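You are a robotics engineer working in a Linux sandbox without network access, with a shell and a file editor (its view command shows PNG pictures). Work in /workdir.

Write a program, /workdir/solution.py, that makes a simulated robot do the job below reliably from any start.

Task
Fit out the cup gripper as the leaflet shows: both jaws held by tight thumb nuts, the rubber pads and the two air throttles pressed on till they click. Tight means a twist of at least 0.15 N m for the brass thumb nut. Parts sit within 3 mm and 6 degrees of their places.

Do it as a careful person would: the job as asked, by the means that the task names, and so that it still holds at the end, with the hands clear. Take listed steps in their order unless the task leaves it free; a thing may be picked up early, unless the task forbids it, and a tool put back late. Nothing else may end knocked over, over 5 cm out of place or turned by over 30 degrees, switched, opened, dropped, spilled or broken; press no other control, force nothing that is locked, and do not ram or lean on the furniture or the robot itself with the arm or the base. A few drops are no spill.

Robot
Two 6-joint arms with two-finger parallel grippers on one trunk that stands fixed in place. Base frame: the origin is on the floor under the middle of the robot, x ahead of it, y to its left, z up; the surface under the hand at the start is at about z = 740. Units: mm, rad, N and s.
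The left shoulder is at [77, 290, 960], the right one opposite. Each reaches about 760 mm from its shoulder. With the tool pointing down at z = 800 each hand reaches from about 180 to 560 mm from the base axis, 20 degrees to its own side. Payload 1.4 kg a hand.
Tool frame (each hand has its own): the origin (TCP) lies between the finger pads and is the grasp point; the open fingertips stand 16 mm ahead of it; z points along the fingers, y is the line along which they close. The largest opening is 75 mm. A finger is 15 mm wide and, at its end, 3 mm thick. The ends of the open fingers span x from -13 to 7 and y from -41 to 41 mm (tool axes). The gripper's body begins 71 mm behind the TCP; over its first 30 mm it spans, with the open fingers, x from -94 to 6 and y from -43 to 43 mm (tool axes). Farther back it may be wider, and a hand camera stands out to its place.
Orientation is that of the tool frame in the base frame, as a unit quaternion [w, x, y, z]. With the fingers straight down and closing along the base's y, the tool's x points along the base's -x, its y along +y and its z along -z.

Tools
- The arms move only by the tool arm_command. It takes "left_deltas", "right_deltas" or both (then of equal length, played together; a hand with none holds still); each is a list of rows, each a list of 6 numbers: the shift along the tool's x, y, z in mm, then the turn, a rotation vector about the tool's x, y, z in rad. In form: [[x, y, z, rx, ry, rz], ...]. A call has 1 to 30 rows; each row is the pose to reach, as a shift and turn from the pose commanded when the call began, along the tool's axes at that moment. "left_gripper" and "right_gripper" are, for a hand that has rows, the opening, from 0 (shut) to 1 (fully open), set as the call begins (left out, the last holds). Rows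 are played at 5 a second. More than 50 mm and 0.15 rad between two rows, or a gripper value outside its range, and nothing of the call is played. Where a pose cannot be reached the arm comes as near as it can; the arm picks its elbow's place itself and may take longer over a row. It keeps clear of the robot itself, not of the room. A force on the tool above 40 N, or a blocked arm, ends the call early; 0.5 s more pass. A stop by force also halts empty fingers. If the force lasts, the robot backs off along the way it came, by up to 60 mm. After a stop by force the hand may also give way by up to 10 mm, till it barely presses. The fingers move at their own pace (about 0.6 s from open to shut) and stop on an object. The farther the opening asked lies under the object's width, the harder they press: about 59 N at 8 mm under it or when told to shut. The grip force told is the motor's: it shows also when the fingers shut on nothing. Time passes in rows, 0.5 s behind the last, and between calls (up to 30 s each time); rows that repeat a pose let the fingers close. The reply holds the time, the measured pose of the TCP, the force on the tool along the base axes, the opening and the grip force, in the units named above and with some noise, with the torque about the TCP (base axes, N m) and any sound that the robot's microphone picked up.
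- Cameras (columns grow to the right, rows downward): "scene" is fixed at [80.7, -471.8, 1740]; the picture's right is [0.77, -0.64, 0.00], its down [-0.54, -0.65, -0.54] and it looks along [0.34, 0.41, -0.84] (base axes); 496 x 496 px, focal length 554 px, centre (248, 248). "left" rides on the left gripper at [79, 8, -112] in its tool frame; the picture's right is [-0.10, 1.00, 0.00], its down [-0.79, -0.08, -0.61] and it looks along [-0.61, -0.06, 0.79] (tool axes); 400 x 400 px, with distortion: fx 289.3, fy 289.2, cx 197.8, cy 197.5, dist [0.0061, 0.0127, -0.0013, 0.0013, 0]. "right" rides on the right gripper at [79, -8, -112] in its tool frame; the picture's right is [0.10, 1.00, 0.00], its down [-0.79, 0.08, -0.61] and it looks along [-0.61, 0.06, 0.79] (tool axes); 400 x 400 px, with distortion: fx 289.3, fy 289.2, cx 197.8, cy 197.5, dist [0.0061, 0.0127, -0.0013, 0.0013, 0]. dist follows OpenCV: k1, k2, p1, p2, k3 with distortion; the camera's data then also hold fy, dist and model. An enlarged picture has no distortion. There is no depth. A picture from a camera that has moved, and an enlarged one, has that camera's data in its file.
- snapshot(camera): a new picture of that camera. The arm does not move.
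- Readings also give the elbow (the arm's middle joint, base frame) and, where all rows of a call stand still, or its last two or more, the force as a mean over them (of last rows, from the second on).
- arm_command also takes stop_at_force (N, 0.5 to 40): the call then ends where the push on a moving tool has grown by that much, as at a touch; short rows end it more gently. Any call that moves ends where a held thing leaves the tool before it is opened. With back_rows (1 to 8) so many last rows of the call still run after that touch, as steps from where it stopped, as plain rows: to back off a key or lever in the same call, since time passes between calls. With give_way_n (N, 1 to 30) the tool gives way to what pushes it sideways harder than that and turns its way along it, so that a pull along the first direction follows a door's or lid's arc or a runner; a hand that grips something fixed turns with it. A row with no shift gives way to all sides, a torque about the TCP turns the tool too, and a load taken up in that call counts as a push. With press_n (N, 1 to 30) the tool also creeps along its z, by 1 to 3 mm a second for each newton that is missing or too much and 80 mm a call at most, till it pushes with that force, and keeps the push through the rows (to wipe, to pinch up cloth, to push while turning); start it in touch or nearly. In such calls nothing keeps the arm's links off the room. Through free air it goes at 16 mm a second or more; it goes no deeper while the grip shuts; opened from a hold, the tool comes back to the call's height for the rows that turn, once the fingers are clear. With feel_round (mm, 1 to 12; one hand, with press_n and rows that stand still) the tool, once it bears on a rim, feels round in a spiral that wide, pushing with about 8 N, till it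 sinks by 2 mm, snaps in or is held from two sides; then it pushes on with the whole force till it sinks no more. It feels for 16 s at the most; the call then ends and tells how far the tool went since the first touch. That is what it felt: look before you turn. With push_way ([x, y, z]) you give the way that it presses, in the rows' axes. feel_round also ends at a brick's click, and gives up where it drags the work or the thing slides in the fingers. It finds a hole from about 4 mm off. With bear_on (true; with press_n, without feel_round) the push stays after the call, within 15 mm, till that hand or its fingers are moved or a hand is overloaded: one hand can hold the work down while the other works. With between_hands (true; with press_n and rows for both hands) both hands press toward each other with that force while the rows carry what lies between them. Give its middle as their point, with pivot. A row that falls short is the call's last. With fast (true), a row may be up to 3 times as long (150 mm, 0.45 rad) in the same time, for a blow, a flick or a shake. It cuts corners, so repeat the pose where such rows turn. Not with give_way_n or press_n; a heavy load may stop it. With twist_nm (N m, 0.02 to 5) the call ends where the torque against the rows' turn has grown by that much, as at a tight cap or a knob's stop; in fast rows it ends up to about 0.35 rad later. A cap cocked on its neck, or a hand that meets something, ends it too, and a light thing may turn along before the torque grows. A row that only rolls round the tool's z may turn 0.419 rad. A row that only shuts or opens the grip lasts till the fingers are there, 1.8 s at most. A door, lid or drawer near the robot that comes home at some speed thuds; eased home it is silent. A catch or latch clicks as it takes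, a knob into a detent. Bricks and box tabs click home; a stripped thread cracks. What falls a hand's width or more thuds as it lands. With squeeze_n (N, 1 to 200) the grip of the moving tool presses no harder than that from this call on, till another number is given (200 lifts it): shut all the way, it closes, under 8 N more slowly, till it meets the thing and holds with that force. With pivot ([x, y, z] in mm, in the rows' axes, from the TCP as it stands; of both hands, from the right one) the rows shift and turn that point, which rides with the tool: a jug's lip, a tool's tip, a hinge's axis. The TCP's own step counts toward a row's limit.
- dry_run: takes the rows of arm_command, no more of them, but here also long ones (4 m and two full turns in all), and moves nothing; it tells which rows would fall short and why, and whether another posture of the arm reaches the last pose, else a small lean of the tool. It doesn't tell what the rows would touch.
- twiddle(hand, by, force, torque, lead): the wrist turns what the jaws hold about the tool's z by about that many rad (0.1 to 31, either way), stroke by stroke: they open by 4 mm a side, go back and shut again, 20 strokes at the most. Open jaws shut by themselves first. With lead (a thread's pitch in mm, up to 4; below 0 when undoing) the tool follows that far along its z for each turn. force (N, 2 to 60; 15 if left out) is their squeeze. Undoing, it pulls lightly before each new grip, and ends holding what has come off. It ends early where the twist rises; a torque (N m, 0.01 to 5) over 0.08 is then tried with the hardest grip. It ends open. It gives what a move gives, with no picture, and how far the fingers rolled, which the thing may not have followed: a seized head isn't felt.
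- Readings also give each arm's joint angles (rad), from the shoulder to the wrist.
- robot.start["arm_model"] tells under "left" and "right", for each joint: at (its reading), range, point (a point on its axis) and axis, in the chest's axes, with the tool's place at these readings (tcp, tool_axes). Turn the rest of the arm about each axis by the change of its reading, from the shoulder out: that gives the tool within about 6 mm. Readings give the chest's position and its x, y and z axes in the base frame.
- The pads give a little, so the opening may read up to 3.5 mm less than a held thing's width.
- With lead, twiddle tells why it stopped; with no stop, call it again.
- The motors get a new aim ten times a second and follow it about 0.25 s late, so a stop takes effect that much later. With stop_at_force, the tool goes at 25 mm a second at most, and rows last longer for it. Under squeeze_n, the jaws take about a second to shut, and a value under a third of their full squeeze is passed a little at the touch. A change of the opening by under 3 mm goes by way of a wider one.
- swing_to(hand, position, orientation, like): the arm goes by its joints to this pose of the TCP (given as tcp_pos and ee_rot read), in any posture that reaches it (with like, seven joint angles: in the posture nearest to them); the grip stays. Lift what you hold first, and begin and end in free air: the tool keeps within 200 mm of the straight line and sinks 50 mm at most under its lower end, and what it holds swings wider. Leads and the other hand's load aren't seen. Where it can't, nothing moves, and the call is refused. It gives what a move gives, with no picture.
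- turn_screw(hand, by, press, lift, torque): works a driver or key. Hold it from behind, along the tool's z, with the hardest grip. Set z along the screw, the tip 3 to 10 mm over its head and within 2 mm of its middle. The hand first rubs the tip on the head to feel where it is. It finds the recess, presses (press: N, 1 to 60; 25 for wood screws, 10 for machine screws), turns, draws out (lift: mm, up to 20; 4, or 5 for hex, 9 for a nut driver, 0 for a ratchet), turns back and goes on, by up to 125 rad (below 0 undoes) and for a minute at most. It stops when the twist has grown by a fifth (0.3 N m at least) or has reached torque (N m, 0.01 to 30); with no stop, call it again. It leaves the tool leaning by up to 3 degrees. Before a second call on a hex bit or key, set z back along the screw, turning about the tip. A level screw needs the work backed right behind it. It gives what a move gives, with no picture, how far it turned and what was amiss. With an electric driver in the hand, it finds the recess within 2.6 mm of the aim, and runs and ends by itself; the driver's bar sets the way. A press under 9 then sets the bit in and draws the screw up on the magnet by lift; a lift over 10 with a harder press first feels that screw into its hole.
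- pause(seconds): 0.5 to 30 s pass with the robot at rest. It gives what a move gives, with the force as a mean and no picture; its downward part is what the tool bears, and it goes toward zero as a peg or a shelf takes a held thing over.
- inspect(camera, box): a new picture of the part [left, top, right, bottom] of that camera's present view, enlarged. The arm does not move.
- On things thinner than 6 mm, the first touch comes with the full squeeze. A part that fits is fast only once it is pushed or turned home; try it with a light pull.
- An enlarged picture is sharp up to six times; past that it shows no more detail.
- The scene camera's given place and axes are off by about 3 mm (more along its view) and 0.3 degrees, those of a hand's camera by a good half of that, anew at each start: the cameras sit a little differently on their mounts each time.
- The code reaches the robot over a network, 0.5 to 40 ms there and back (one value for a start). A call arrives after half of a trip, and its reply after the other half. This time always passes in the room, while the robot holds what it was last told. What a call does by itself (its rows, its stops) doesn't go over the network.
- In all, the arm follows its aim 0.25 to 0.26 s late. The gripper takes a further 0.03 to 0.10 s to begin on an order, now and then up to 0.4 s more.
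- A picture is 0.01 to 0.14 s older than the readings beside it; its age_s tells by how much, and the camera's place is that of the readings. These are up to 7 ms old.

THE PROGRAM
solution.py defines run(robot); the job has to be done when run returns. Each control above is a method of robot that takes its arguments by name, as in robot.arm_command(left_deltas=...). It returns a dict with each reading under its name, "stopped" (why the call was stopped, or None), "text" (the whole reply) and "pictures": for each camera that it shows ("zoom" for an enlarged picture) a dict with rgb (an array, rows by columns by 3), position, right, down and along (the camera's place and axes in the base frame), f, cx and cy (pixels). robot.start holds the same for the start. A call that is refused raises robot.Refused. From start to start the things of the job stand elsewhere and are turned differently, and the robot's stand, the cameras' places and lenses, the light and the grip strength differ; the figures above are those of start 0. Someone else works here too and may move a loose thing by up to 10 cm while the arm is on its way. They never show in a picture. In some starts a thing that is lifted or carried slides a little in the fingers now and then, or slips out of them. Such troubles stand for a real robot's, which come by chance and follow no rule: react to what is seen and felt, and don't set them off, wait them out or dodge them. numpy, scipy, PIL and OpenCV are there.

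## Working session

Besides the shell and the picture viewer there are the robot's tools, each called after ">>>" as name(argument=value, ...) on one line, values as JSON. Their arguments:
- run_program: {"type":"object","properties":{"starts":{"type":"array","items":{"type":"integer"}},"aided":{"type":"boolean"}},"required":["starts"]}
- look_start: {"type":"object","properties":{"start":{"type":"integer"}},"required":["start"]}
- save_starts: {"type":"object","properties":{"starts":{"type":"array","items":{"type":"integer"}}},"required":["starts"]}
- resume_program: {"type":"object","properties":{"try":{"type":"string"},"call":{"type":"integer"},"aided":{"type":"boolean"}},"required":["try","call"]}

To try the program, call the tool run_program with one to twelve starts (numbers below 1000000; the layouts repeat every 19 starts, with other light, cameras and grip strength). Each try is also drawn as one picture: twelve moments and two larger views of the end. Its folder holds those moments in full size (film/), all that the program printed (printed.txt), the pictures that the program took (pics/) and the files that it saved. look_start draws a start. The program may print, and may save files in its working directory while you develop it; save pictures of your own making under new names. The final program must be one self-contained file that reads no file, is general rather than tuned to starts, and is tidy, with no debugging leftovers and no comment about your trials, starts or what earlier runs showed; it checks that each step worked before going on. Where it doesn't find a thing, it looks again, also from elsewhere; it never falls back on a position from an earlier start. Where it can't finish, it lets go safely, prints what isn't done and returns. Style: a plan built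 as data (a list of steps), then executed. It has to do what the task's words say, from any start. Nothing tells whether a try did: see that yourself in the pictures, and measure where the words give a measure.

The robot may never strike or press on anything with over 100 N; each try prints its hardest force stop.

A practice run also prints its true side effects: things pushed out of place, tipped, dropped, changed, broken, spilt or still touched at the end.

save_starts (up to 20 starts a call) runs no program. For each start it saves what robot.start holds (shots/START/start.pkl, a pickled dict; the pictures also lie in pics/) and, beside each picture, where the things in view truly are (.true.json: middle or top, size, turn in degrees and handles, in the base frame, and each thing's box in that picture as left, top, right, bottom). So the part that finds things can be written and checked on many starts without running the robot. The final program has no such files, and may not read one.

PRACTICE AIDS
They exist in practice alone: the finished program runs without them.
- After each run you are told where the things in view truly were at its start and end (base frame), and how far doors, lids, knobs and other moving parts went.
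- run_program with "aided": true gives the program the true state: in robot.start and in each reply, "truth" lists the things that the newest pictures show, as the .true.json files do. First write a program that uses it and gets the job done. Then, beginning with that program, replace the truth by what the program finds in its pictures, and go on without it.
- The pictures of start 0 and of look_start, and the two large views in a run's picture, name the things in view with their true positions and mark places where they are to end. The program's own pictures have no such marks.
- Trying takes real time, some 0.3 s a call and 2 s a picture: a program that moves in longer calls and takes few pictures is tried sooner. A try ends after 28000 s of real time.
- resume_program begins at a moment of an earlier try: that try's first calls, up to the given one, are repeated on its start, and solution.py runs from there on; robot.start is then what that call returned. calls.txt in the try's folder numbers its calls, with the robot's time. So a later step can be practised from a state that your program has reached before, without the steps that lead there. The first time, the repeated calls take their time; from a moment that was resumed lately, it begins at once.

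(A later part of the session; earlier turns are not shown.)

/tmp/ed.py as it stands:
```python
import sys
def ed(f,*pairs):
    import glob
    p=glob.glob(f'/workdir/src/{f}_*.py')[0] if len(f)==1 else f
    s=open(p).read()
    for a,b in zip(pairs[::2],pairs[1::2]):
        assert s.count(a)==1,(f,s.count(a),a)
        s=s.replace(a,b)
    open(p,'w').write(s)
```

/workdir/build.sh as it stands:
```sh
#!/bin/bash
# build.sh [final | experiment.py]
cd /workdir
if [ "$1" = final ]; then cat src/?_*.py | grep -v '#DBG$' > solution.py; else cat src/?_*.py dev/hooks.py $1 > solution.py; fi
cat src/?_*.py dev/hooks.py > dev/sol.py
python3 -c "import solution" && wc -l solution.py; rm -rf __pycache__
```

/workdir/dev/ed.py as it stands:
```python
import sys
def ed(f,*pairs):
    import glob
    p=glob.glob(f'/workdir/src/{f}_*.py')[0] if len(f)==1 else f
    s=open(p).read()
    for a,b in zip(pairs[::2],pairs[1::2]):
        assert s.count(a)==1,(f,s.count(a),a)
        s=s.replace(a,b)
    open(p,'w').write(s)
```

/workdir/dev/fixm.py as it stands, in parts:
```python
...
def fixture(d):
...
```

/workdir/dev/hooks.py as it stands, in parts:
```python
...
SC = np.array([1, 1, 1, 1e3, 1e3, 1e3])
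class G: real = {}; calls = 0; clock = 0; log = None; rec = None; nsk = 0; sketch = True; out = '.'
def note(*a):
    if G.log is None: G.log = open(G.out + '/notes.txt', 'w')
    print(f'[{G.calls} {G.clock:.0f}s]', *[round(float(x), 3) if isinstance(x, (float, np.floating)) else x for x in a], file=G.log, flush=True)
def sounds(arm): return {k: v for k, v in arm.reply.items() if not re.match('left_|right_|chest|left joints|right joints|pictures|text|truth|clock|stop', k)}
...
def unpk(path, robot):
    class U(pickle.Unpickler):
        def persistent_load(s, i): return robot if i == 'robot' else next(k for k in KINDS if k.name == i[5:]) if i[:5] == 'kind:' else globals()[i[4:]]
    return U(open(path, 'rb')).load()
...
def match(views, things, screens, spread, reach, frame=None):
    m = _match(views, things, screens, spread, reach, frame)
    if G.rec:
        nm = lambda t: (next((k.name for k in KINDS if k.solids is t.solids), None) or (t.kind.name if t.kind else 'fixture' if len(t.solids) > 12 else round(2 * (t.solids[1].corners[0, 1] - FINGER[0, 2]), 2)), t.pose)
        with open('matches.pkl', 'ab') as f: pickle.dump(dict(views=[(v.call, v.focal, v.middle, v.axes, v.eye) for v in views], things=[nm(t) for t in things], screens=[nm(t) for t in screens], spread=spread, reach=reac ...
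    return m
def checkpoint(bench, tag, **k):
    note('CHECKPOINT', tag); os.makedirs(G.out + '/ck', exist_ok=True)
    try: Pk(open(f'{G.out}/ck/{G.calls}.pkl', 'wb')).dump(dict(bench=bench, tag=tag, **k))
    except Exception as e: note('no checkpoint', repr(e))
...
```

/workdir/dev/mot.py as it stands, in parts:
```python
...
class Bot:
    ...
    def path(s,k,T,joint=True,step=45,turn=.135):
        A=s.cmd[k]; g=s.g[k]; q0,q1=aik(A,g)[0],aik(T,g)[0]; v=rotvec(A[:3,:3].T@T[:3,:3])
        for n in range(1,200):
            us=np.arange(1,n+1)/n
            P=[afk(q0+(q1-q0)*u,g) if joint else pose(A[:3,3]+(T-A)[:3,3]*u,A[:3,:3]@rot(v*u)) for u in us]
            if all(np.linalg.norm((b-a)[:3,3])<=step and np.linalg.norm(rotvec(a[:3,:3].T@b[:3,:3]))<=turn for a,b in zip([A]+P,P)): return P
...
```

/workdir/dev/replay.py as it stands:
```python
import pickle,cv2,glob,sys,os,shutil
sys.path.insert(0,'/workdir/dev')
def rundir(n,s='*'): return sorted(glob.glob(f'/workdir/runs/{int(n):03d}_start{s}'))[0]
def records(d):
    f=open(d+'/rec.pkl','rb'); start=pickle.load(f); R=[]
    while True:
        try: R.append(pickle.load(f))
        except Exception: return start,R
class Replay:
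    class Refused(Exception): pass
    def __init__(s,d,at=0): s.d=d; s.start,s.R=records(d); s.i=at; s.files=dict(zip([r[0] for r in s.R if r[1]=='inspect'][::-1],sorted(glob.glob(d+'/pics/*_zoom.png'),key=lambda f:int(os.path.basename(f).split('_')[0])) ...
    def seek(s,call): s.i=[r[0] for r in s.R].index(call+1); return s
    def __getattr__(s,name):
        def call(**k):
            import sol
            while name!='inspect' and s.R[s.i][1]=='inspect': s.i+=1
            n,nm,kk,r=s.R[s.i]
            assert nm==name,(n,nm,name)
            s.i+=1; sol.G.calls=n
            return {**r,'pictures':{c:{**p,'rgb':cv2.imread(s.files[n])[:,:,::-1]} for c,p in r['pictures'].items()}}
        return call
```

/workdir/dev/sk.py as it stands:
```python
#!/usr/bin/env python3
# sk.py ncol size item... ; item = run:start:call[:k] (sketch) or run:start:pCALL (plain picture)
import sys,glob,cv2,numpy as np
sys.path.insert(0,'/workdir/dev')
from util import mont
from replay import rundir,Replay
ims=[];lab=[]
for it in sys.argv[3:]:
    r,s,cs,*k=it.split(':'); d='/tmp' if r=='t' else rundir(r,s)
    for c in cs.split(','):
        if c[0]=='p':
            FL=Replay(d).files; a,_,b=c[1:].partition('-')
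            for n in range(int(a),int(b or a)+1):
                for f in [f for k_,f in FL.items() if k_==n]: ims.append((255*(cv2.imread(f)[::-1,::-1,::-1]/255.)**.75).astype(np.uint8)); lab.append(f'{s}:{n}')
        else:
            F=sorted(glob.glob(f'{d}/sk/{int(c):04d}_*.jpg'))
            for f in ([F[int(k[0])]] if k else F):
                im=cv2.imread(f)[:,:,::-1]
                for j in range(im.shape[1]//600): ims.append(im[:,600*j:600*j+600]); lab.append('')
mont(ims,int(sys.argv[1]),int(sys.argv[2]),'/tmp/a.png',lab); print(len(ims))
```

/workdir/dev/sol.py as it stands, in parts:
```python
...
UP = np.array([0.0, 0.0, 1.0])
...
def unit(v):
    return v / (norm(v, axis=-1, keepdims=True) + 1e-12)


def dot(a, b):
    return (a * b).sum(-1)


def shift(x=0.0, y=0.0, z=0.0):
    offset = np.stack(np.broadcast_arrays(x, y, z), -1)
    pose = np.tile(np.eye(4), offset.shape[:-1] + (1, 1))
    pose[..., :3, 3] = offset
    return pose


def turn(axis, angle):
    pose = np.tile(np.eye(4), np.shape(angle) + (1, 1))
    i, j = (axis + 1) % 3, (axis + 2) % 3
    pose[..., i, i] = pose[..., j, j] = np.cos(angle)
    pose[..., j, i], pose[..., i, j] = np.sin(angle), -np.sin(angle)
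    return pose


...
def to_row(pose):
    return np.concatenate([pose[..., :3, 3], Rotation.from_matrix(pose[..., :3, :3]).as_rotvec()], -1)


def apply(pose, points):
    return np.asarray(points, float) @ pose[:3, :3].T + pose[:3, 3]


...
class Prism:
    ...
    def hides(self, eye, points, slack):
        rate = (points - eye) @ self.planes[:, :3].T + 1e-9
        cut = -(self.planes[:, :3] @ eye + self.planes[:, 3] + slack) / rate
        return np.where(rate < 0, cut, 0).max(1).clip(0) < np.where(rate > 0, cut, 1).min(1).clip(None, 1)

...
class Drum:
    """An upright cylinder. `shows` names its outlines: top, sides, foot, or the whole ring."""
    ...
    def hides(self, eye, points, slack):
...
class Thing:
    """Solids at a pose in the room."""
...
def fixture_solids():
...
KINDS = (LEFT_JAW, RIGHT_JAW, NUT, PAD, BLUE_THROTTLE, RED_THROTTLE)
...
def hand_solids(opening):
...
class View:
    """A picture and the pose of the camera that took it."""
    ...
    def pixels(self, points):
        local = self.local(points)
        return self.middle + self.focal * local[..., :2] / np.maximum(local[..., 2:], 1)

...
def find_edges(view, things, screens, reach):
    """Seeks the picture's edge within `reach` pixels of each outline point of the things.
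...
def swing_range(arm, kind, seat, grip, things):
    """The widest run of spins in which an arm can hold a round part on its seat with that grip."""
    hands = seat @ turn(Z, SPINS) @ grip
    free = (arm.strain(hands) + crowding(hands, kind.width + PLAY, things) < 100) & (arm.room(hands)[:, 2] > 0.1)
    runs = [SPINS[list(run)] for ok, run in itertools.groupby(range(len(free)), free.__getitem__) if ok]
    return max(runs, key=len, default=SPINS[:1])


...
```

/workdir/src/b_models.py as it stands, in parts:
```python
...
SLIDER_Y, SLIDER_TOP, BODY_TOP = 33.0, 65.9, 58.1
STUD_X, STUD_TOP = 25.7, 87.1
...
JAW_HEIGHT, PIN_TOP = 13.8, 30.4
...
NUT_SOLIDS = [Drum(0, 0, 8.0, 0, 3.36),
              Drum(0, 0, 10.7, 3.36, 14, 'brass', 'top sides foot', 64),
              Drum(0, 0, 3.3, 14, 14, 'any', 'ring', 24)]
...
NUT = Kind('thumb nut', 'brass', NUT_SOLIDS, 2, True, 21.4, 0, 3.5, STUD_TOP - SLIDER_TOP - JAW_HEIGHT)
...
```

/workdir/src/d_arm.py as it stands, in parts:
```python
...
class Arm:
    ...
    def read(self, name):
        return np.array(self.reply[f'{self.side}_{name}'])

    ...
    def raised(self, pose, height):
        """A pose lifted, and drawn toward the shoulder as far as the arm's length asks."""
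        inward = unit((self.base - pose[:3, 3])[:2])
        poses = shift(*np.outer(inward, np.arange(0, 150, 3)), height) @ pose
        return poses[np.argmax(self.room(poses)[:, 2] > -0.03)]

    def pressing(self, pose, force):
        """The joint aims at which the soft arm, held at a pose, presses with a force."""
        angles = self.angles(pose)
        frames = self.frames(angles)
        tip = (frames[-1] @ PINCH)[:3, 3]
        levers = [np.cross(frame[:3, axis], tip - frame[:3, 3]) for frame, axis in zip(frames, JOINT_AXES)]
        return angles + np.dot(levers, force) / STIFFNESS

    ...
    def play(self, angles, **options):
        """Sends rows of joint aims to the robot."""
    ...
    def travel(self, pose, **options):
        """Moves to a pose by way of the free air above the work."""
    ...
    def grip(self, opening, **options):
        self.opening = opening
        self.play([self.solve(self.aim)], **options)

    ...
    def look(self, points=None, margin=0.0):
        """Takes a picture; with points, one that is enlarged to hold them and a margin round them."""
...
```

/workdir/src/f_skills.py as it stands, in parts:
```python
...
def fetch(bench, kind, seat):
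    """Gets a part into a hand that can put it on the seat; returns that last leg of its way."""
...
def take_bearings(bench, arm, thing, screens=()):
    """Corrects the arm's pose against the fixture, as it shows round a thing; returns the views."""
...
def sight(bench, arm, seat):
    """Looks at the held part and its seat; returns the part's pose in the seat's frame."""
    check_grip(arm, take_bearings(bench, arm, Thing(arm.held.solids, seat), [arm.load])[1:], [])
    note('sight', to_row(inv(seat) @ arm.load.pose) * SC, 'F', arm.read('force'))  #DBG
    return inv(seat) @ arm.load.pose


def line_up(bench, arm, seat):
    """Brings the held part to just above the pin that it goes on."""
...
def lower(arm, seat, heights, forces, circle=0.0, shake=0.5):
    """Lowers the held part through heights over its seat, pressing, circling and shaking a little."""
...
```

View /workdir/runs/015_start0/film.png

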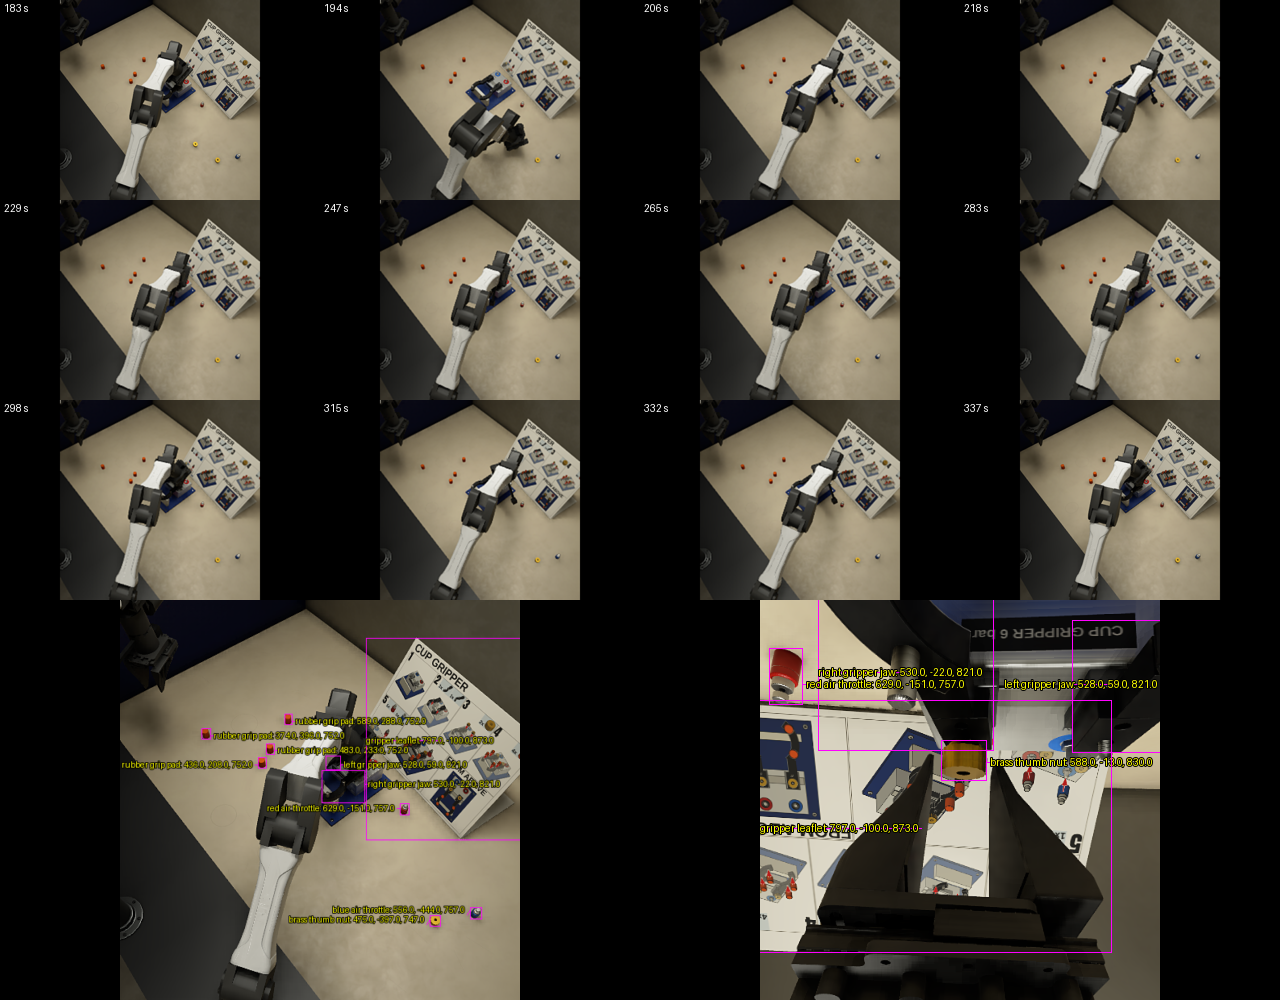

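```bash
cd /workdir && cat > /tmp/e.py <<'EOF'
def experiment(robot):
    bench = unpk('/workdir/runs/012_start0/ck/175.pkl', robot)['bench']; G.calls = 175
    seat = bench.fixture.pose @ shift(STUD_X, -SLIDER_Y, SLIDER_TOP + JAW_HEIGHT)
    leg = fetch(bench, NUT, seat); arm, entry = leg.arm, NUT.entry
    arm.travel(arm.raised(leg.end @ inv(arm.held.pose), entry + 14), wait=True)
    line_up(bench, arm, leg.end)
    lower(arm, leg.end, np.linspace(entry + 2, 5, 8), np.linspace(-3, 3, 8).clip(0))
    z = sight(bench, arm, leg.end)[2, 3]
    span = np.ptp(swing_range(arm, NUT, leg.end, leg.grip, bench.built)); note('span', span)
    ease = lambda n: (1 - np.cos(np.arange(0, n + 1) * np.pi / n)) / 2
    nut = arm.load; grip = inv(arm.held.pose); arm.held = None
    jaw = bench.fitted['right jaw']
    def gap():
        try:
            views = take_bearings(bench, arm, nut, [nut])
        except Setback: return 0
        nut.pose = seat @ shift(z=(inv(seat) @ nut.pose)[2, 3])
        m = match(views[1:], [nut], [arm.hand, *bench.built], (.1, .1, 3, .003, .003, .003), 4); nut.pose = m.motion @ nut.pose
        j = match(views, [jaw], [arm.hand, nut, *bench.built], (.3, .3, .1, .002, .002, .03), 3, jaw.pose)
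        note('GAP', m.quality, to_row(inv(seat) @ nut.pose) * SC, 'jaw', j.quality, j.count, to_row(inv(seat) @ j.motion @ jaw.pose) * SC); return (inv(seat) @ nut.pose)[2, 3]
    def swing(a0, a1, z, g, op, F=0, n=7, **k):
        arm.opening = op
        arm.play([arm.pressing(leg.end @ turn(Z, -(a0 + (a1 - a0) * u)) @ shift(z=z) @ g, -F * UP * (u < 1)) for u in ease(n)], **{'fast': True, **k})
        note('swing', a1, arm.read('torque'), arm.read('force'), arm.read('width'), arm.read('grasp_force'), sounds(arm), to_row(inv(leg.end @ turn(Z, -a1)) @ arm.pose @ inv(g)) * SC)
    OP = NUT.width + 9
    swing(0, span, z, grip, 0, 2); arm.grip(OP); z = gap()
    still = 0
    for i in range(40):
        swing(span, 0, -1, leg.grip, OP, n=5 + i % 2)
        z -= span / 6.28
        if z < .9 or i % 5 == 4: 
            z = gap()
            if .25 < z < .9: checkpoint(bench, 'near', leg=leg, nut=nut, span=span, seat=seat)
        if still >= 2: break
        swing(0, span, -1, leg.grip, NUT.width - 2.6, n=5 + i % 2)
        still += z < .25
    checkpoint(bench, 'seated', leg=leg, nut=nut, span=span, seat=seat)
    for under in (2.6, 3.5, 4.5, 6, 21.4):
        arm.grip(NUT.width - under)
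        for a in np.arange(3) * .2:
            swing(a, a + .2, -1, leg.grip, arm.opening, n=3); arm.look(nut.points, 3)
        arm.grip(OP); swing(.6, 0, -1, leg.grip, OP, n=4); gap()
EOF
./build.sh /tmp/e.py
```

```text
1219 solution.py
```

>>> resume_program(try="012_start0", call=175, aided=true)

```text
start 0: the program ran to its end; ended at 202 s after 15 calls; force stops 0; side effects: gripper nut left is still touched; picture: runs/016_start0/film.png
truly, at the start (base frame, mm): left gripper jaw middle [423.0, -113.0, 755.0], turned -101.0 degrees; right gripper jaw middle [410.0, 144.0, 755.0], turned 75.0 degrees; brass thumb nut middle [451.0, -280.0, 747.0], turned 2.0 degrees; brass thumb nut middle [475.0, -397.0, 747.0], turned 121.0 degrees; rubber grip pad middle [374.0, 396.0, 752.0], turned -85.0 degrees; rubber grip pad middle [436.0, 208.0, 752.0], turned -123.0 degrees; rubber grip pad middle [483.0, 233.0, 752.0], turned -88.0 degrees; rubber grip pad middle [589.0, 288.0, 752.0], turned 114.0 degrees; blue air throttle middle [556.0, -444.0, 757.0], turned -81.0 degrees; red air throttle middle [629.0, -151.0, 757.0], turned -8.0 degrees
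truly, at the end (base frame, mm): left gripper jaw middle [528.0, 59.0, 821.0], turned -90.0 degrees; right gripper jaw middle [528.0, -19.0, 821.0], turned -90.0 degrees; brass thumb nut middle [589.0, -14.0, 849.0], turned 102.0 degrees; brass thumb nut middle [475.0, -397.0, 747.0], turned 121.0 degrees; rubber grip pad middle [374.0, 396.0, 752.0], turned -85.0 degrees; rubber grip pad middle [436.0, 208.0, 752.0], turned -123.0 degrees; rubber grip pad middle [483.0, 233.0, 752.0], turned -88.0 degrees; rubber grip pad middle [589.0, 288.0, 752.0], turned 114.0 degrees; blue air throttle middle [556.0, -444.0, 757.0], turned -81.0 degrees; red air throttle middle [629.0, -151.0, 757.0], turned -8.0 degrees; gripper leaflet middle [797.0, -100.0, 873.0], turned -96.0 degrees
ers as it was taken')
<run_path>.Setback: the thumb nut does not sit in the fingers as it was taken
```

```bash
cd /workdir; cat runs/016*/notes.txt | cut -c1-220; head -24 runs/015*/notes.txt | cut -c1-200; ls runs/016*/sk; python3 dev/sk.py 3 450 016:0:187,190
```

```text
[178 186s] found thumb nut [ 448.54 -278.86  749.6 ] -0.015
[180 186s] leg thumb nut [16.   10.07] right tilt 0.703 from [ 448.49 -278.83  742.6 ] -0.539 to [586.96  -7.31 819.7 ] 1.231 True
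[182 191s] pick 0 miss [  0.62   2.64 -26.72] part [ 450.13 -276.59  740.39   -0.01    0.02   -0.54]
[184 194s] pick 1 miss [-0.94  0.29  0.32] part [ 448.72 -276.19  740.64   -0.01    0.01   -0.54]
[185 195s] gripped 20.8 59.9
[187 197s] held 0.525 0.55 [ 0.03 -0.    0.07 -0.01 -0.1  -0.  ]
[190 202s] bearings 0.76 580 [-1.61  1.48  1.12] [-5.75 -3.29 -4.25]
[190 202s] held 0.425 0.492 [-0.   -0.   -0.01 -0.01 -0.05  0.  ]
[190 202s] Traceback (most recent call last):
  File "solution.py", line 1175, in run
    try: (globals().get('experiment') or _run)(Tap(robot))
         ~~~~~~~~~~~~~~~~~~~~~~~~~~~~~~~~~~~~~^^^^^^^^^^^^
  File "solution.py", line 1183, in experiment
    line_up(bench, arm, leg.end)
    ~~~~~~~^^^^^^^^^^^^^^^^^^^^^
  File "solution.py", line 1050, in line_up
    sight(bench, arm, seat)
    ~~~~~^^^^^^^^^^^^^^^^^^
  File "solution.py", line 1042, in sight
    check_grip(arm, take_bearings(bench, arm, Thing(arm.held.solids, seat), [arm.load])[1:], [])
    ~~~~~~~~~~^^^^^^^^^^^^^^^^^^^^^^^^^^^^^^^^^^^^^^^^^^^^^^^^^^^^^^^^^^^^^^^^^^^^^^^^^^^^^^^^^^
  File "solution.py", line 990, in check_grip
    raise Setback(f'the {arm.held.kind.name} does not sit in the fingers as it was taken')
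<run_path>.Setback: the thumb nut does not sit in the fingers as it was taken

[190 202s] cpu 2.191 {'arm_command': 49, 'inspect': 11}
[178 186s] found thumb nut [ 448.52 -279.12  750.15] -0.001
[180 186s] leg thumb nut [15.91  9.98] right tilt 0.703 from [ 448.42 -279.1   743.15] -0.524 to [586.96  -7.31 819.7 ] 1.231 True
[182 191s] pick 0 miss [  1.06   3.18 -26.78] part [ 450.06 -276.24  740.33   -0.01    0.02   -0.53]
[184 194s] pick 1 miss [ 0.6  -0.89 -0.15] part [ 450.16 -277.07  740.01   -0.01    0.01   -0.53]
[185 195s] gripped 20.8 58.9
[187 196s] held 0.625 0.517 [ 0.04 -0.02  0.06  0.    0.07 -0.  ]
[190 202s] bearings 0.75 580 [-1.86  1.84  1.18] [-5.69 -1.93 -3.2 ]
[190 202s] held 0.5 0.467 [-0.   -0.01 -0.02 -0.01  0.12  0.  ]
[190 202s] sight [-3.89 -2.97 21.99  8.37  0.05 -2.41] F [0.2 0.2 0.8]
[193 206s] bearings 0.76 440 [ 0.85 -0.9   0.43] [ 0.34 -0.19  0.74]
[193 206s] held 0.617 0.492 [ 0.01 -0.01  0.02 -0.01 -0.42 -0.  ]
[193 206s] sight [-1.54 -0.5   6.25 -2.52  8.52 -6.56] F [-1.7 -0.7 -2.5]
[196 209s] bearings 0.74 450 [-0.4   0.53 -0.41] [ 0.19  1.52 -0.9 ]
[196 209s] held 0.642 0.483 [ 0.02 -0.01  0.01 -0.01 -0.22 -0.  ]
[196 209s] sight [-1.62 -0.72  6.34 -0.75 11.72  0.24] F [-7.4 -2.6 -2.3]
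[197 211s] lower 5.0 3.0 [-2.53 -1.01  4.96 -1.41  8.43 -4.71] F [-6.1 -3.3  3. ] {}
[199 211s] bearings 0.75 435 [ 0.06 -1.15 -1.27] [-1.9   2.91  1.25]
[199 211s] held 0.6 0.5 [ 0.01 -0.01  0.01 -0.01 -0.1   0.  ]
[199 211s] sight [-1.47 -0.57  6.23 -3.51  5.56 -5.98] F [-6.1 -3.3  3. ]
[199 211s] span 1.396
[200 214s] swing 1.396 [0.   0.05 0.03] [-6.  -4.1 -1.2] 20.7 58.8 {} [-0.81  0.13  7.66  4.61  4.35  9.28]
[203 215s] bearings 0.86 353 [ 1.71 -0.59  1.63] [ 8.71 -3.48 -0.14]
[203 215s] GAP 0.642 [-0.04 -0.11  5.87 -0.53  0.03 -0.  ] hand [  -3.13    0.36    6.45   -6.83   19.36 -158.07]
[204 218s] swing 0 [ 0.   -0.03 -0.05] [-8.2 -3.   0.2] 30.6 0.1 {} [ 0.68  1.    3.49 -4.28 -0.13  2.89]
0177_0001.jpg
0178_0002.jpg
0178_0003.jpg
0179_0004.jpg
0179_0005.jpg
0179_0006.jpg
0180_0007.jpg
0180_0008.jpg
0182_0009.jpg
0184_0010.jpg
0187_0011.jpg
0187_0012.jpg
0190_0013.jpg
0190_0014.jpg
0190_0015.jpg
6
```

View /tmp/a.png

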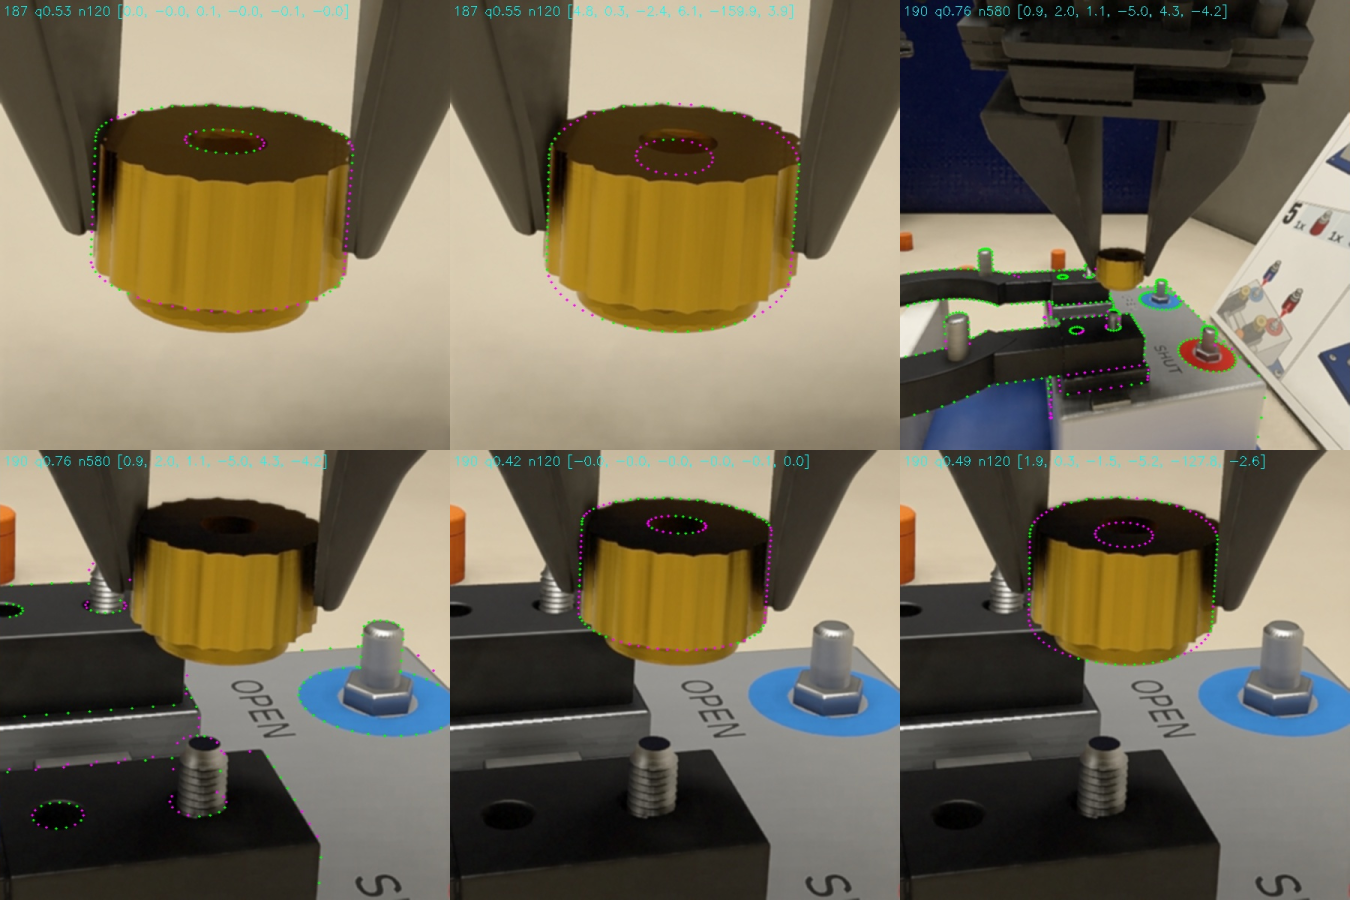

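```bash
cd /workdir && cat dev/replay.py; cat /tmp/t4.py; ls /tmp/*.py; ls runs/01[2-6]*/matches.pkl; du -sh runs; df -h /workdir | tail -1
```

```text
import pickle,cv2,glob,sys,os,shutil
sys.path.insert(0,'/workdir/dev')
def rundir(n,s='*'): return sorted(glob.glob(f'/workdir/runs/{int(n):03d}_start{s}'))[0]
def records(d):
    f=open(d+'/rec.pkl','rb'); start=pickle.load(f); R=[]
    while True:
        try: R.append(pickle.load(f))
        except Exception: return start,R
class Replay:
    class Refused(Exception): pass
    def __init__(s,d,at=0): s.d=d; s.start,s.R=records(d); s.i=at; s.files=dict(zip([r[0] for r in s.R if r[1]=='inspect'][::-1],sorted(glob.glob(d+'/pics/*_zoom.png'),key=lambda f:int(os.path.basename(f).split('_')[0]))[::-1]))
    def seek(s,call): s.i=[r[0] for r in s.R].index(call+1); return s
    def __getattr__(s,name):
        def call(**k):
            import sol
            while name!='inspect' and s.R[s.i][1]=='inspect': s.i+=1
            n,nm,kk,r=s.R[s.i]
            assert nm==name,(n,nm,name)
            s.i+=1; sol.G.calls=n
            return {**r,'pictures':{c:{**p,'rgb':cv2.imread(s.files[n])[:,:,::-1]} for c,p in r['pictures'].items()}}
        return call
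import sys; sys.path.insert(0,'dev')
import sol,shutil
from sol import *
import replay
G.log=sys.stdout; G.out='/tmp'; shutil.rmtree('/tmp/sk',ignore_errors=True)
R=replay.Replay(replay.rundir(13,0))
exec(open('/tmp/e.py').read(),sol.__dict__)
try: sol.experiment(R)
except IndexError: pass
/tmp/e.py
/tmp/ed.py
/tmp/m.py
/tmp/mont.py
/tmp/t.py
/tmp/t2.py
/tmp/t3.py
/tmp/t4.py
/tmp/t5.py
runs/014_start0/matches.pkl
runs/015_start0/matches.pkl
runs/016_start0/matches.pkl
486M	runs
/dev/vda        252G  1.9G   80G   3% /
```

```bash
cd /workdir && cat > dev/rematch.py <<'EOF'
# rematch.py run:start[,..] name-regex by-regex [calls] : re-runs recorded matches with the current code
import sys,re,pickle,shutil; sys.path.insert(0,'/workdir/dev')
import sol; from sol import *
import replay
def load(d):
    f=open(d+'/matches.pkl','rb'); M=[]
    while True:
        try: M.append(pickle.load(f))
        except Exception: return M
def thing(nm,pose):
    if nm=='fixture': return Thing(fixture_solids(),pose)
    if not isinstance(nm,str): return Thing(hand_solids(nm),pose)
    k=next(k for k in KINDS if k.name==nm); return Thing(k.solids,pose,k)
def views(FL,m):
    V=[]
    for call,f,mid,axes,eye in m['views']:
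        P=np.eye(4); P[:3,:3]=axes; P[:3,3]=eye; G.calls=call
        V.append(View(dict(rgb=cv2.imread(FL[call])[:,:,::-1],f=f,cx=mid[0]+.5,cy=mid[1]+.5),P))
    return V
def each(specs,name='.',by='.',calls=None):
    for sp in specs.split(','):
        import glob
        r,s=sp.split(':')
        for d in sorted(glob.glob(f'/workdir/runs/{int(r):03d}_start{s}')):
            FL=replay.Replay(d).files
            for m in load(d):
                if re.search(name,str(m['things'][0][0])) and re.search(by,' '.join(m['by'])) and (not calls or m['views'][-1][0] in calls):
                    yield d.split('/')[-1],m,views(FL,m),[thing(*t) for t in m['things']],[thing(*t) for t in m['screens']]
if __name__=='__main__':
    G.out='/tmp'; shutil.rmtree('/tmp/sk',ignore_errors=True)
    calls=[int(c) for c in sys.argv[4].split(',')] if len(sys.argv)>4 else None
    for d,m,V,T,S in each(*sys.argv[1:4],calls):
        n=match(V,T,S,m['spread'],m['reach'],m['frame']); P=T[0].pose
        print(d,G.calls,m['things'][0][0],m['by'][-1],f"q {m['m'][1]:.2f}->{n.quality:.2f} n{n.count}",(to_row(inv(P)@m['m'][0]@P)*SC).round(1),(to_row(inv(P)@n.motion@P)*SC).round(1))
EOF
cd dev && python3 - <<'EOF'
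from ed import ed
ed('a',"""        free = ~np.any([solid.hides(eye, points, 0.6) & (owner != index)
                        for index, solid in enumerate(self.solids)], 0)
        colours = np.array([solid.colour or '' for solid in self.solids])[owner]
""","""        colours = np.array([solid.colour or '' for solid in self.solids])[owner]
        beyond, free = 2 * (points + 0.8 * normals) - eye, np.ones(len(points), bool)
        for index, solid in enumerate(self.solids):
            alike = (colours == solid.colour) & (colours != 'any')
            free &= ~solid.hides(eye, np.where(alike[:, None], beyond, points), 0.6) | (owner == index)
""","""Outline points that the thing does not hide itself, their normals and colours.""","""Outline points that show against the rest of the thing, their normals and colours.""")
ed('b',"""NUT_SOLIDS = [Drum(0, 0, 8.0, 0, 3.36),
              Drum(0, 0, 10.7, 3.36, 14, 'brass', 'top sides foot', 64),
""","""NUT_SOLIDS = [Drum(0, 0, 8.0, 0, 3.36, 'brass', 'foot', 48),
              Drum(0, 0, 10.6, 3.36, 14, 'brass', 'sides foot', 48),
              Drum(0, 0, 10.6, 14, 14, 'any', 'ring', 56),
""")
EOF
cd .. && ./build.sh /tmp/e.py && python3 dev/rematch.py 16:0,14:0 nut . | cut -c1-200
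```

```text
1222 solution.py
016_start0 177 thumb nut best_match q 0.93->0.88 n146 [-1.7 -0.6  1.2 -2.1  4.  -0.2] [-1.5 -0.6  1.1 -1.5 15.7 -0.5]
016_start0 178 thumb nut best_match q 0.74->0.62 n146 [ -0.8   0.1   1.4   5.6   3.1 -15.3] [ -2.5  -0.    3.7   4.6  11.6 -21.4]
016_start0 182 thumb nut best_match q 0.82->0.78 n150 [  0.3   2.8  -2.2 -11.8   6.1  -3.5] [ -1.    2.6  -1.5 -21.4   5.6   1.6]
016_start0 184 thumb nut best_match q 0.89->0.70 n142 [-1.4 -0.4  0.2 -1.6 -2.7  0.1] [-1.1 -0.5  0.2 -4.9 -7.3  0.9]
016_start0 187 thumb nut check_grip q 0.53->0.51 n141 [ 0.  -0.   0.1 -0.  -0.1 -0. ] [ 0.  -0.   0.1  0.  -0.3  0. ]
016_start0 187 thumb nut check_grip q 0.55->0.78 n142 [   5.9    0.3   -2.3    6.1 -159.9    3.9] [  3.5   0.1  -0.9  -2.6 -11.9  -0.1]
016_start0 190 thumb nut check_grip q 0.42->0.45 n141 [-0.  -0.  -0.  -0.  -0.1  0. ] [ 0.  -0.   0.  -0.  -0.1  0. ]
016_start0 190 thumb nut check_grip q 0.49->0.73 n142 [   2.8    0.3   -1.4   -5.2 -127.8   -2.6] [  3.7   0.1  -1.1  -3.4 -11.6  -0.2]
014_start0 263 thumb nut best_match q 0.96->0.88 n146 [-2.2 -0.7  1.6 -3.3  4.4 -0.3] [-2.8 -0.7  2.5 -3.9 20.1 -0.4]
014_start0 264 thumb nut best_match q 0.78->0.66 n146 [-0.9 -0.   1.5  4.8  9.8 -0.8] [ -2.2  -0.1   3.5   6.3  10.2 -27.7]
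014_start0 268 thumb nut best_match q 0.80->0.81 n150 [ 0.4  3.  -2.9 -7.1  2.1 -0.9] [ -1.    2.8  -2.2 -16.6   5.5   0.2]
014_start0 270 thumb nut best_match q 0.85->0.77 n141 [  0.9  -0.5   0.1  -0.8 -12.5   0.6] [-2.1 -0.6  1.  -0.8 -1.1 -1.2]
014_start0 273 thumb nut check_grip q 0.61->0.75 n142 [-0.  -0.  -0.1  0.   0.2  0. ] [-0.  -0.  -0.1 -0.  -0.2 -0. ]
014_start0 273 thumb nut check_grip q 0.54->0.80 n142 [   3.9    0.3   -1.9    6.7 -153.9    4.2] [ 1.3  0.1 -0.5 -2.  -3.9 -0. ]
014_start0 276 thumb nut check_grip q 0.51->0.68 n142 [-0.  -0.  -0.1 -0.   0.2  0. ] [ 0.  -0.   0.  -0.   0.2  0. ]
014_start0 276 thumb nut check_grip q 0.48->0.71 n142 [   0.8    0.3   -0.9   -6.2 -123.6   -3.1] [ 1.6  0.2 -0.6 -3.9 -3.3 -0.1]
014_start0 279 thumb nut check_grip q 0.63->0.73 n142 [ 0.  -0.  -0.  -0.  -0.4 -0. ] [ 0. -0.  0. -0. -1.  0.]
014_start0 279 thumb nut check_grip q 0.47->0.80 n143 [   1.     0.3   -0.8   -3.7 -135.7   -2. ] [  1.3   0.1  -0.4  -6.9 -12.8  -0.4]
014_start0 282 thumb nut check_grip q 0.63->0.73 n142 [ 0.  -0.  -0.  -0.  -0.1  0. ] [ 0.   0.   0.  -0.  -0.7 -0. ]
014_start0 282 thumb nut check_grip q 0.43->0.79 n143 [   1.5    0.3   -1.1   -7.  -137.2   -3.9] [ 1.2  0.1 -0.3 -6.1 -9.7 -0.2]
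014_start0 285 thumb nut check_grip q 0.58->0.70 n142 [ 0.  -0.   0.  -0.  -0.2 -0. ] [ 0.  0.  0. -0. -1. -0.]
014_start0 285 thumb nut check_grip q 0.46->0.78 n143 [   1.7    0.3   -1.1   -6.2 -140.    -3.5] [  1.3   0.1  -0.4  -8.3 -12.7  -0.4]
014_start0 288 thumb nut check_grip q 0.62->0.73 n142 [-0.  -0.  -0.1 -0.  -0.8 -0. ] [ 0.   0.  -0.  -0.  -1.3  0. ]
014_start0 288 thumb nut check_grip q 0.65->0.76 n143 [-0.4 -0.1  0.1 -7.2 -9.4 -0.3] [  1.3   0.   -0.5  -6.6 -18.2  -0.5]
014_start0 295 thumb nut check_grip q 0.11->0.25 n142 [ 0.  0.  0. -0.  0. -0.] [ 0.   0.   0.  -0.  -0.1 -0. ]
014_start0 295 thumb nut check_grip q 0.68->0.80 n143 [ 0.2  0.5 -1.7  3.2 -8.4  0.1] [-1.5  0.3 -1.2 15.4 -2.8  0.1]
014_start0 302 thumb nut check_grip q 0.21->0.19 n143 [-0.  0. -0. -0. -0.  0.] [-0.   0.   0.  -0.  -0.1 -0. ]
014_start0 302 thumb nut check_grip q 0.71->0.30 n141 [-5.3 -0.7 -1.8 -9.4 13.3  0.4] [-0.4  0.1  1.   1.9 20.1 -0.1]
014_start0 309 thumb nut check_grip q 0.16->0.24 n143 [-0.   0.  -0.  -0.  -0.1 -0. ] [-0.   0.  -0.1 -0.   0.1  0. ]
014_start0 309 thumb nut check_grip q 0.29->0.26 n129 [-3.2  0.8 -0.9 -2.5 36.4  0.4] [ 1.5  1.7  3.  -1.5 19.2  0.1]
014_start0 316 thumb nut check_grip q 0.08->0.17 n143 [ 0.  -0.   0.   0.   0.1  0. ] [-0.   0.  -0.1  0.  -0.1 -0. ]
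014_start0 316 thumb nut check_grip q 0.28->0.32 n141 [-0.6 -0.9 -2.6 -2.1 49.5  0.5] [-2.  -0.9 -2.3 17.3 40.  -3. ]
014_start0 323 thumb nut check_grip q 0.09->0.14 n143 [ 0.  0.  0. -0.  0.  0.] [-0.  0. -0. -0.  0.  0.]
014_start0 323 thumb nut check_grip q 0.17->0.27 n143 [ -0.3   1.    4.8  -0.9 -15.8   0.1] [-0.5  0.9  0.2 -8.  12.9  0.1]
014_start0 330 thumb nut check_grip q 0.13->0.19 n143 [ 0.  0.  0.  0.  0. -0.] [ 0.   0.   0.  -0.   0.1  0. ]
014_start0 330 thumb nut check_grip q 0.33->0.28 n130 [-3.7  0.2 -1.2 -8.2  4.3  0.1] [-0.5  1.8  4.4  1.1 19.8 -0.1]
014_start0 337 thumb nut check_grip q 0.11->0.16 n143 [ 0.   0.   0.1  0.   0.1 -0. ] [ 0.   0.   0.1  0.  -0.1 -0. ]
014_start0 337 thumb nut check_grip q 0.13->0.26 n130 [ 1.2  0.1  2.3  2.  77.6 -0.5] [ 0.3  1.8  2.3  4.4 36.3 -0.7]
```

```bash
cd /workdir && cat > /tmp/t6.py <<'EOF'
import sys; sys.path.insert(0,'/workdir/dev')
from rematch import *
G.out='/tmp'; shutil.rmtree('/tmp/sk',ignore_errors=True)
res={}
E=[]
for d,m,V,T,S in each('15:0','nut','gap'):
    t=T[0]; t.pose=m['m'][0]@t.pose
    n=match(V,T,S,(.05,.05,3,.001,.001,.001),2); t.pose=n.motion@t.pose
    v=V[0]; s=v.focal/norm(t.centre-v.eye)
    P,nn,dd,w=find_edges(v,T,S,.5*s); r=(dd-dot(v.pixels(P),nn))/s; L=apply(inv(t.pose),P); e=unit(apply(inv(t.pose),v.eye)[:2]); rad=norm(L[:,:2],axis=1); c=L[:,:2]@e/rad
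    cls=np.where(L[:,2]<.1,'boss',np.where(rad<4,np.where(c>0,'holeN','holeF'),np.where(L[:,2]>13.9,np.where(c>.5,'topN',np.where(c<-.5,'topF','topS')),np.where(L[:,2]<3.4,'foot','side'))))
    for k in set(cls): res.setdefault(k,[]).append(np.median(r[(cls==k)&(w>.15)]))
    f=match(V,T,S,(3,3,3,.001,.001,.001),4); o=(inv(t.pose)@f.motion@t.pose)[:3,3]
    E.append([o[:2]@e,o[2],f.quality,n.quality,(inv(m['m'][0]@m['things'][0][1])@t.pose)[2,3]]); print(G.calls,np.array(E[-1]))
for k in res: print(k,np.nanmean(res[k]).round(2),np.nanstd(res[k]).round(2))
print(np.mean(E,0),np.std(E,0))
EOF
python3 /tmp/t6.py 2>&1 | grep -v Warn; python3 dev/sk.py 3 450 t:0:203,213,225,256,280,296:0
```

```text
203 [0.56 0.22 0.76 0.75 0.02]
209 [0.71 0.27 0.84 0.84 0.02]
213 [ 0.99  0.27  0.74  0.78 -0.01]
216 [4.83 1.21 0.8  0.7  0.  ]
219 [1.59 0.44 0.79 0.74 0.  ]
222 [ 0.91  0.27  0.77  0.74 -0.01]
225 [ 3.13  0.8   0.68  0.74 -0.01]
228 [ 4.52  1.15  0.72  0.67 -0.  ]
231 [ 0.54  0.16  0.8   0.76 -0.01]
234 [ 0.85  0.26  0.79  0.8  -0.01]
237 [1.12 0.31 0.76 0.77 0.01]
240 [ 0.78  0.23  0.8   0.81 -0.01]
248 [0.51 0.18 0.79 0.74 0.02]
256 [2.81 0.8  0.7  0.7  0.02]
264 [0.65 0.22 0.85 0.81 0.  ]
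272 [2.17 0.65 0.77 0.8  0.02]
280 [0.19 0.07 0.79 0.77 0.  ]
288 [0.75 0.24 0.78 0.75 0.02]
296 [0.33 0.11 0.82 0.83 0.01]
holeN 0.02 0.01
foot 0.22 0.1
boss 0.01 0.01
topS 0.08 0.07
side 0.15 0.11
topF 0.03 0.04
holeF 0.02 0.02
topN 0.02 0.05
[1.47 0.41 0.78 0.76 0.  ] [1.35 0.33 0.04 0.04 0.01]
6
```

View /tmp/a.png

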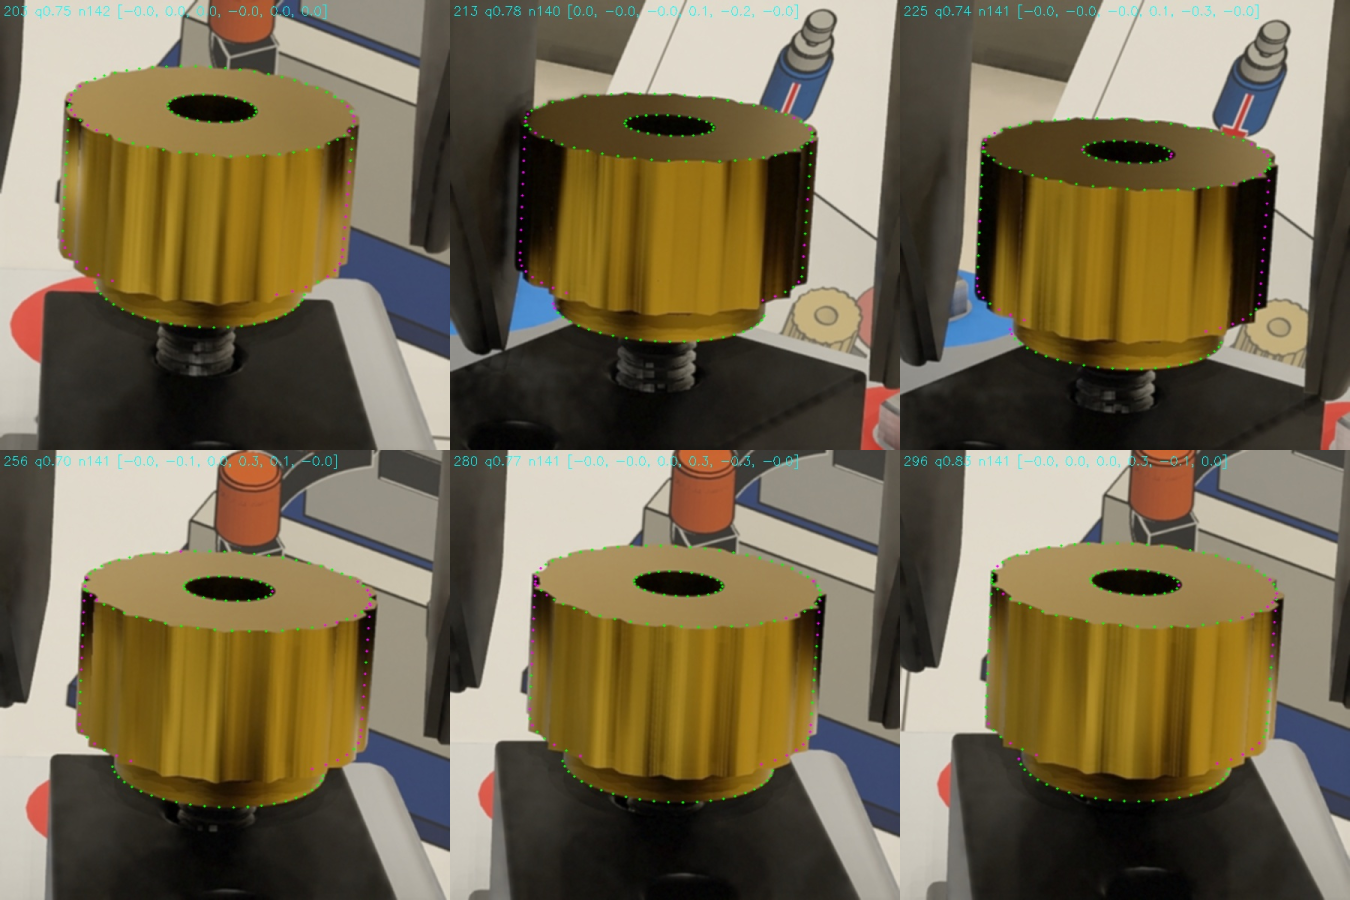

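```bash
cd /workdir && cat > /tmp/t6.py <<'EOF'
import sys; sys.path.insert(0,'/workdir/dev')
from rematch import *
G.sketch=False
A=list(each('15:0','nut','gap')); B=[x for x in each('15:0,16:0,14:0','nut','check_grip|pick') if x[1]['reach']>1 and x[1]['views'][0][0]<290]
for r,col,rr in ((10.9,'brass',10.7),(10.9,'any',10.7),(10.8,'brass',10.7),(10.8,'any',10.7)):
    NUT_SOLIDS[1]=Drum(0,0,r,3.36,14,col,'sides foot',48); NUT_SOLIDS[2]=Drum(0,0,rr,14,14,'any','ring',56)
    E=[]
    for d,m,V,T,S in A:
        t=Thing(NUT_SOLIDS,m['m'][0]@T[0].pose)
        n=match(V,[t],S,(.05,.05,3,.001,.001,.001),2); t.pose=n.motion@t.pose; e=unit(apply(inv(t.pose),V[0].eye)[:2])
        f=match(V,[t],S,(3,3,3,.001,.001,.001),4); o=(inv(t.pose)@f.motion@t.pose)[:3,3]
        E.append([o[:2]@e,o[2],f.quality,n.quality])
    print(r,col,np.mean(E,0),np.std(E,0))
    out=[]
    for d,m,V,T,S in B:
        t=Thing(NUT_SOLIDS,T[0].pose); f=match(V,[t],S,m['spread'],m['reach']); t.pose=f.motion@t.pose
        out.append(f"{d[:3]}:{m['views'][0][0]} {norm(t.centre-V[0].eye):.1f} q{f.quality:.2f}")
    print('   ',' | '.join(out))
EOF
python3 /tmp/t6.py 2>&1 | grep -v Warn
```

```text
10.9 brass [0.36 0.12 0.89 0.88] [0.27 0.08 0.02 0.03]
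    015:182 157.9 q0.70 | 015:184 146.8 q0.81 | 015:187 148.8 q0.81 | 015:190 148.5 q0.62 | 015:193 148.5 q0.77 | 015:196 148.5 q0.80 | 015:199 148.5 q0.76 | 016:182 158.2 q0.71 | 016:184 147.3 q0.83 | 016:187 148.3 q0.80 | 016:190 148.0 q0.67 | 014:268 158.2 q0.72 | 014:270 146.4 q0.81 | 014:273 147.9 q0.80 | 014:276 147.7 q0.69 | 014:279 147.6 q0.78 | 014:282 147.6 q0.77 | 014:285 147.6 q0.78 | 014:288 147.6 q0.80
10.9 any [0.55 0.17 0.88 0.86] [0.31 0.09 0.02 0.03]
    015:182 157.8 q0.68 | 015:184 146.7 q0.80 | 015:187 148.7 q0.81 | 015:190 148.5 q0.61 | 015:193 148.2 q0.77 | 015:196 148.1 q0.76 | 015:199 148.2 q0.75 | 016:182 158.3 q0.74 | 016:184 146.8 q0.84 | 016:187 148.3 q0.79 | 016:190 148.0 q0.64 | 014:268 158.3 q0.72 | 014:270 146.2 q0.79 | 014:273 147.9 q0.80 | 014:276 147.6 q0.67 | 014:279 147.2 q0.76 | 014:282 147.3 q0.75 | 014:285 147.2 q0.77 | 014:288 147.5 q0.80
10.8 brass [0.72 0.22 0.88 0.82] [0.54 0.15 0.03 0.04]
    015:182 157.1 q0.74 | 015:184 145.6 q0.78 | 015:187 148.6 q0.80 | 015:190 148.5 q0.64 | 015:193 148.3 q0.78 | 015:196 148.3 q0.80 | 015:199 148.3 q0.76 | 016:182 157.3 q0.75 | 016:184 145.8 q0.77 | 016:187 148.0 q0.79 | 016:190 148.0 q0.69 | 014:268 157.4 q0.75 | 014:270 145.0 q0.79 | 014:273 147.6 q0.81 | 014:276 147.7 q0.66 | 014:279 147.4 q0.78 | 014:282 147.3 q0.76 | 014:285 147.3 q0.78 | 014:288 147.3 q0.80
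10.8 any [1.48 0.42 0.85 0.79] [0.66 0.16 0.04 0.04]
    015:182 156.8 q0.76 | 015:184 145.5 q0.77 | 015:187 148.5 q0.78 | 015:190 148.5 q0.63 | 015:193 148.3 q0.78 | 015:196 148.2 q0.79 | 015:199 148.3 q0.77 | 016:182 157.2 q0.76 | 016:184 145.4 q0.75 | 016:187 148.0 q0.78 | 016:190 148.0 q0.65 | 014:268 157.3 q0.77 | 014:270 145.0 q0.81 | 014:273 147.6 q0.78 | 014:276 147.6 q0.65 | 014:279 147.3 q0.75 | 014:282 147.3 q0.77 | 014:285 147.3 q0.77 | 014:288 147.3 q0.81
```

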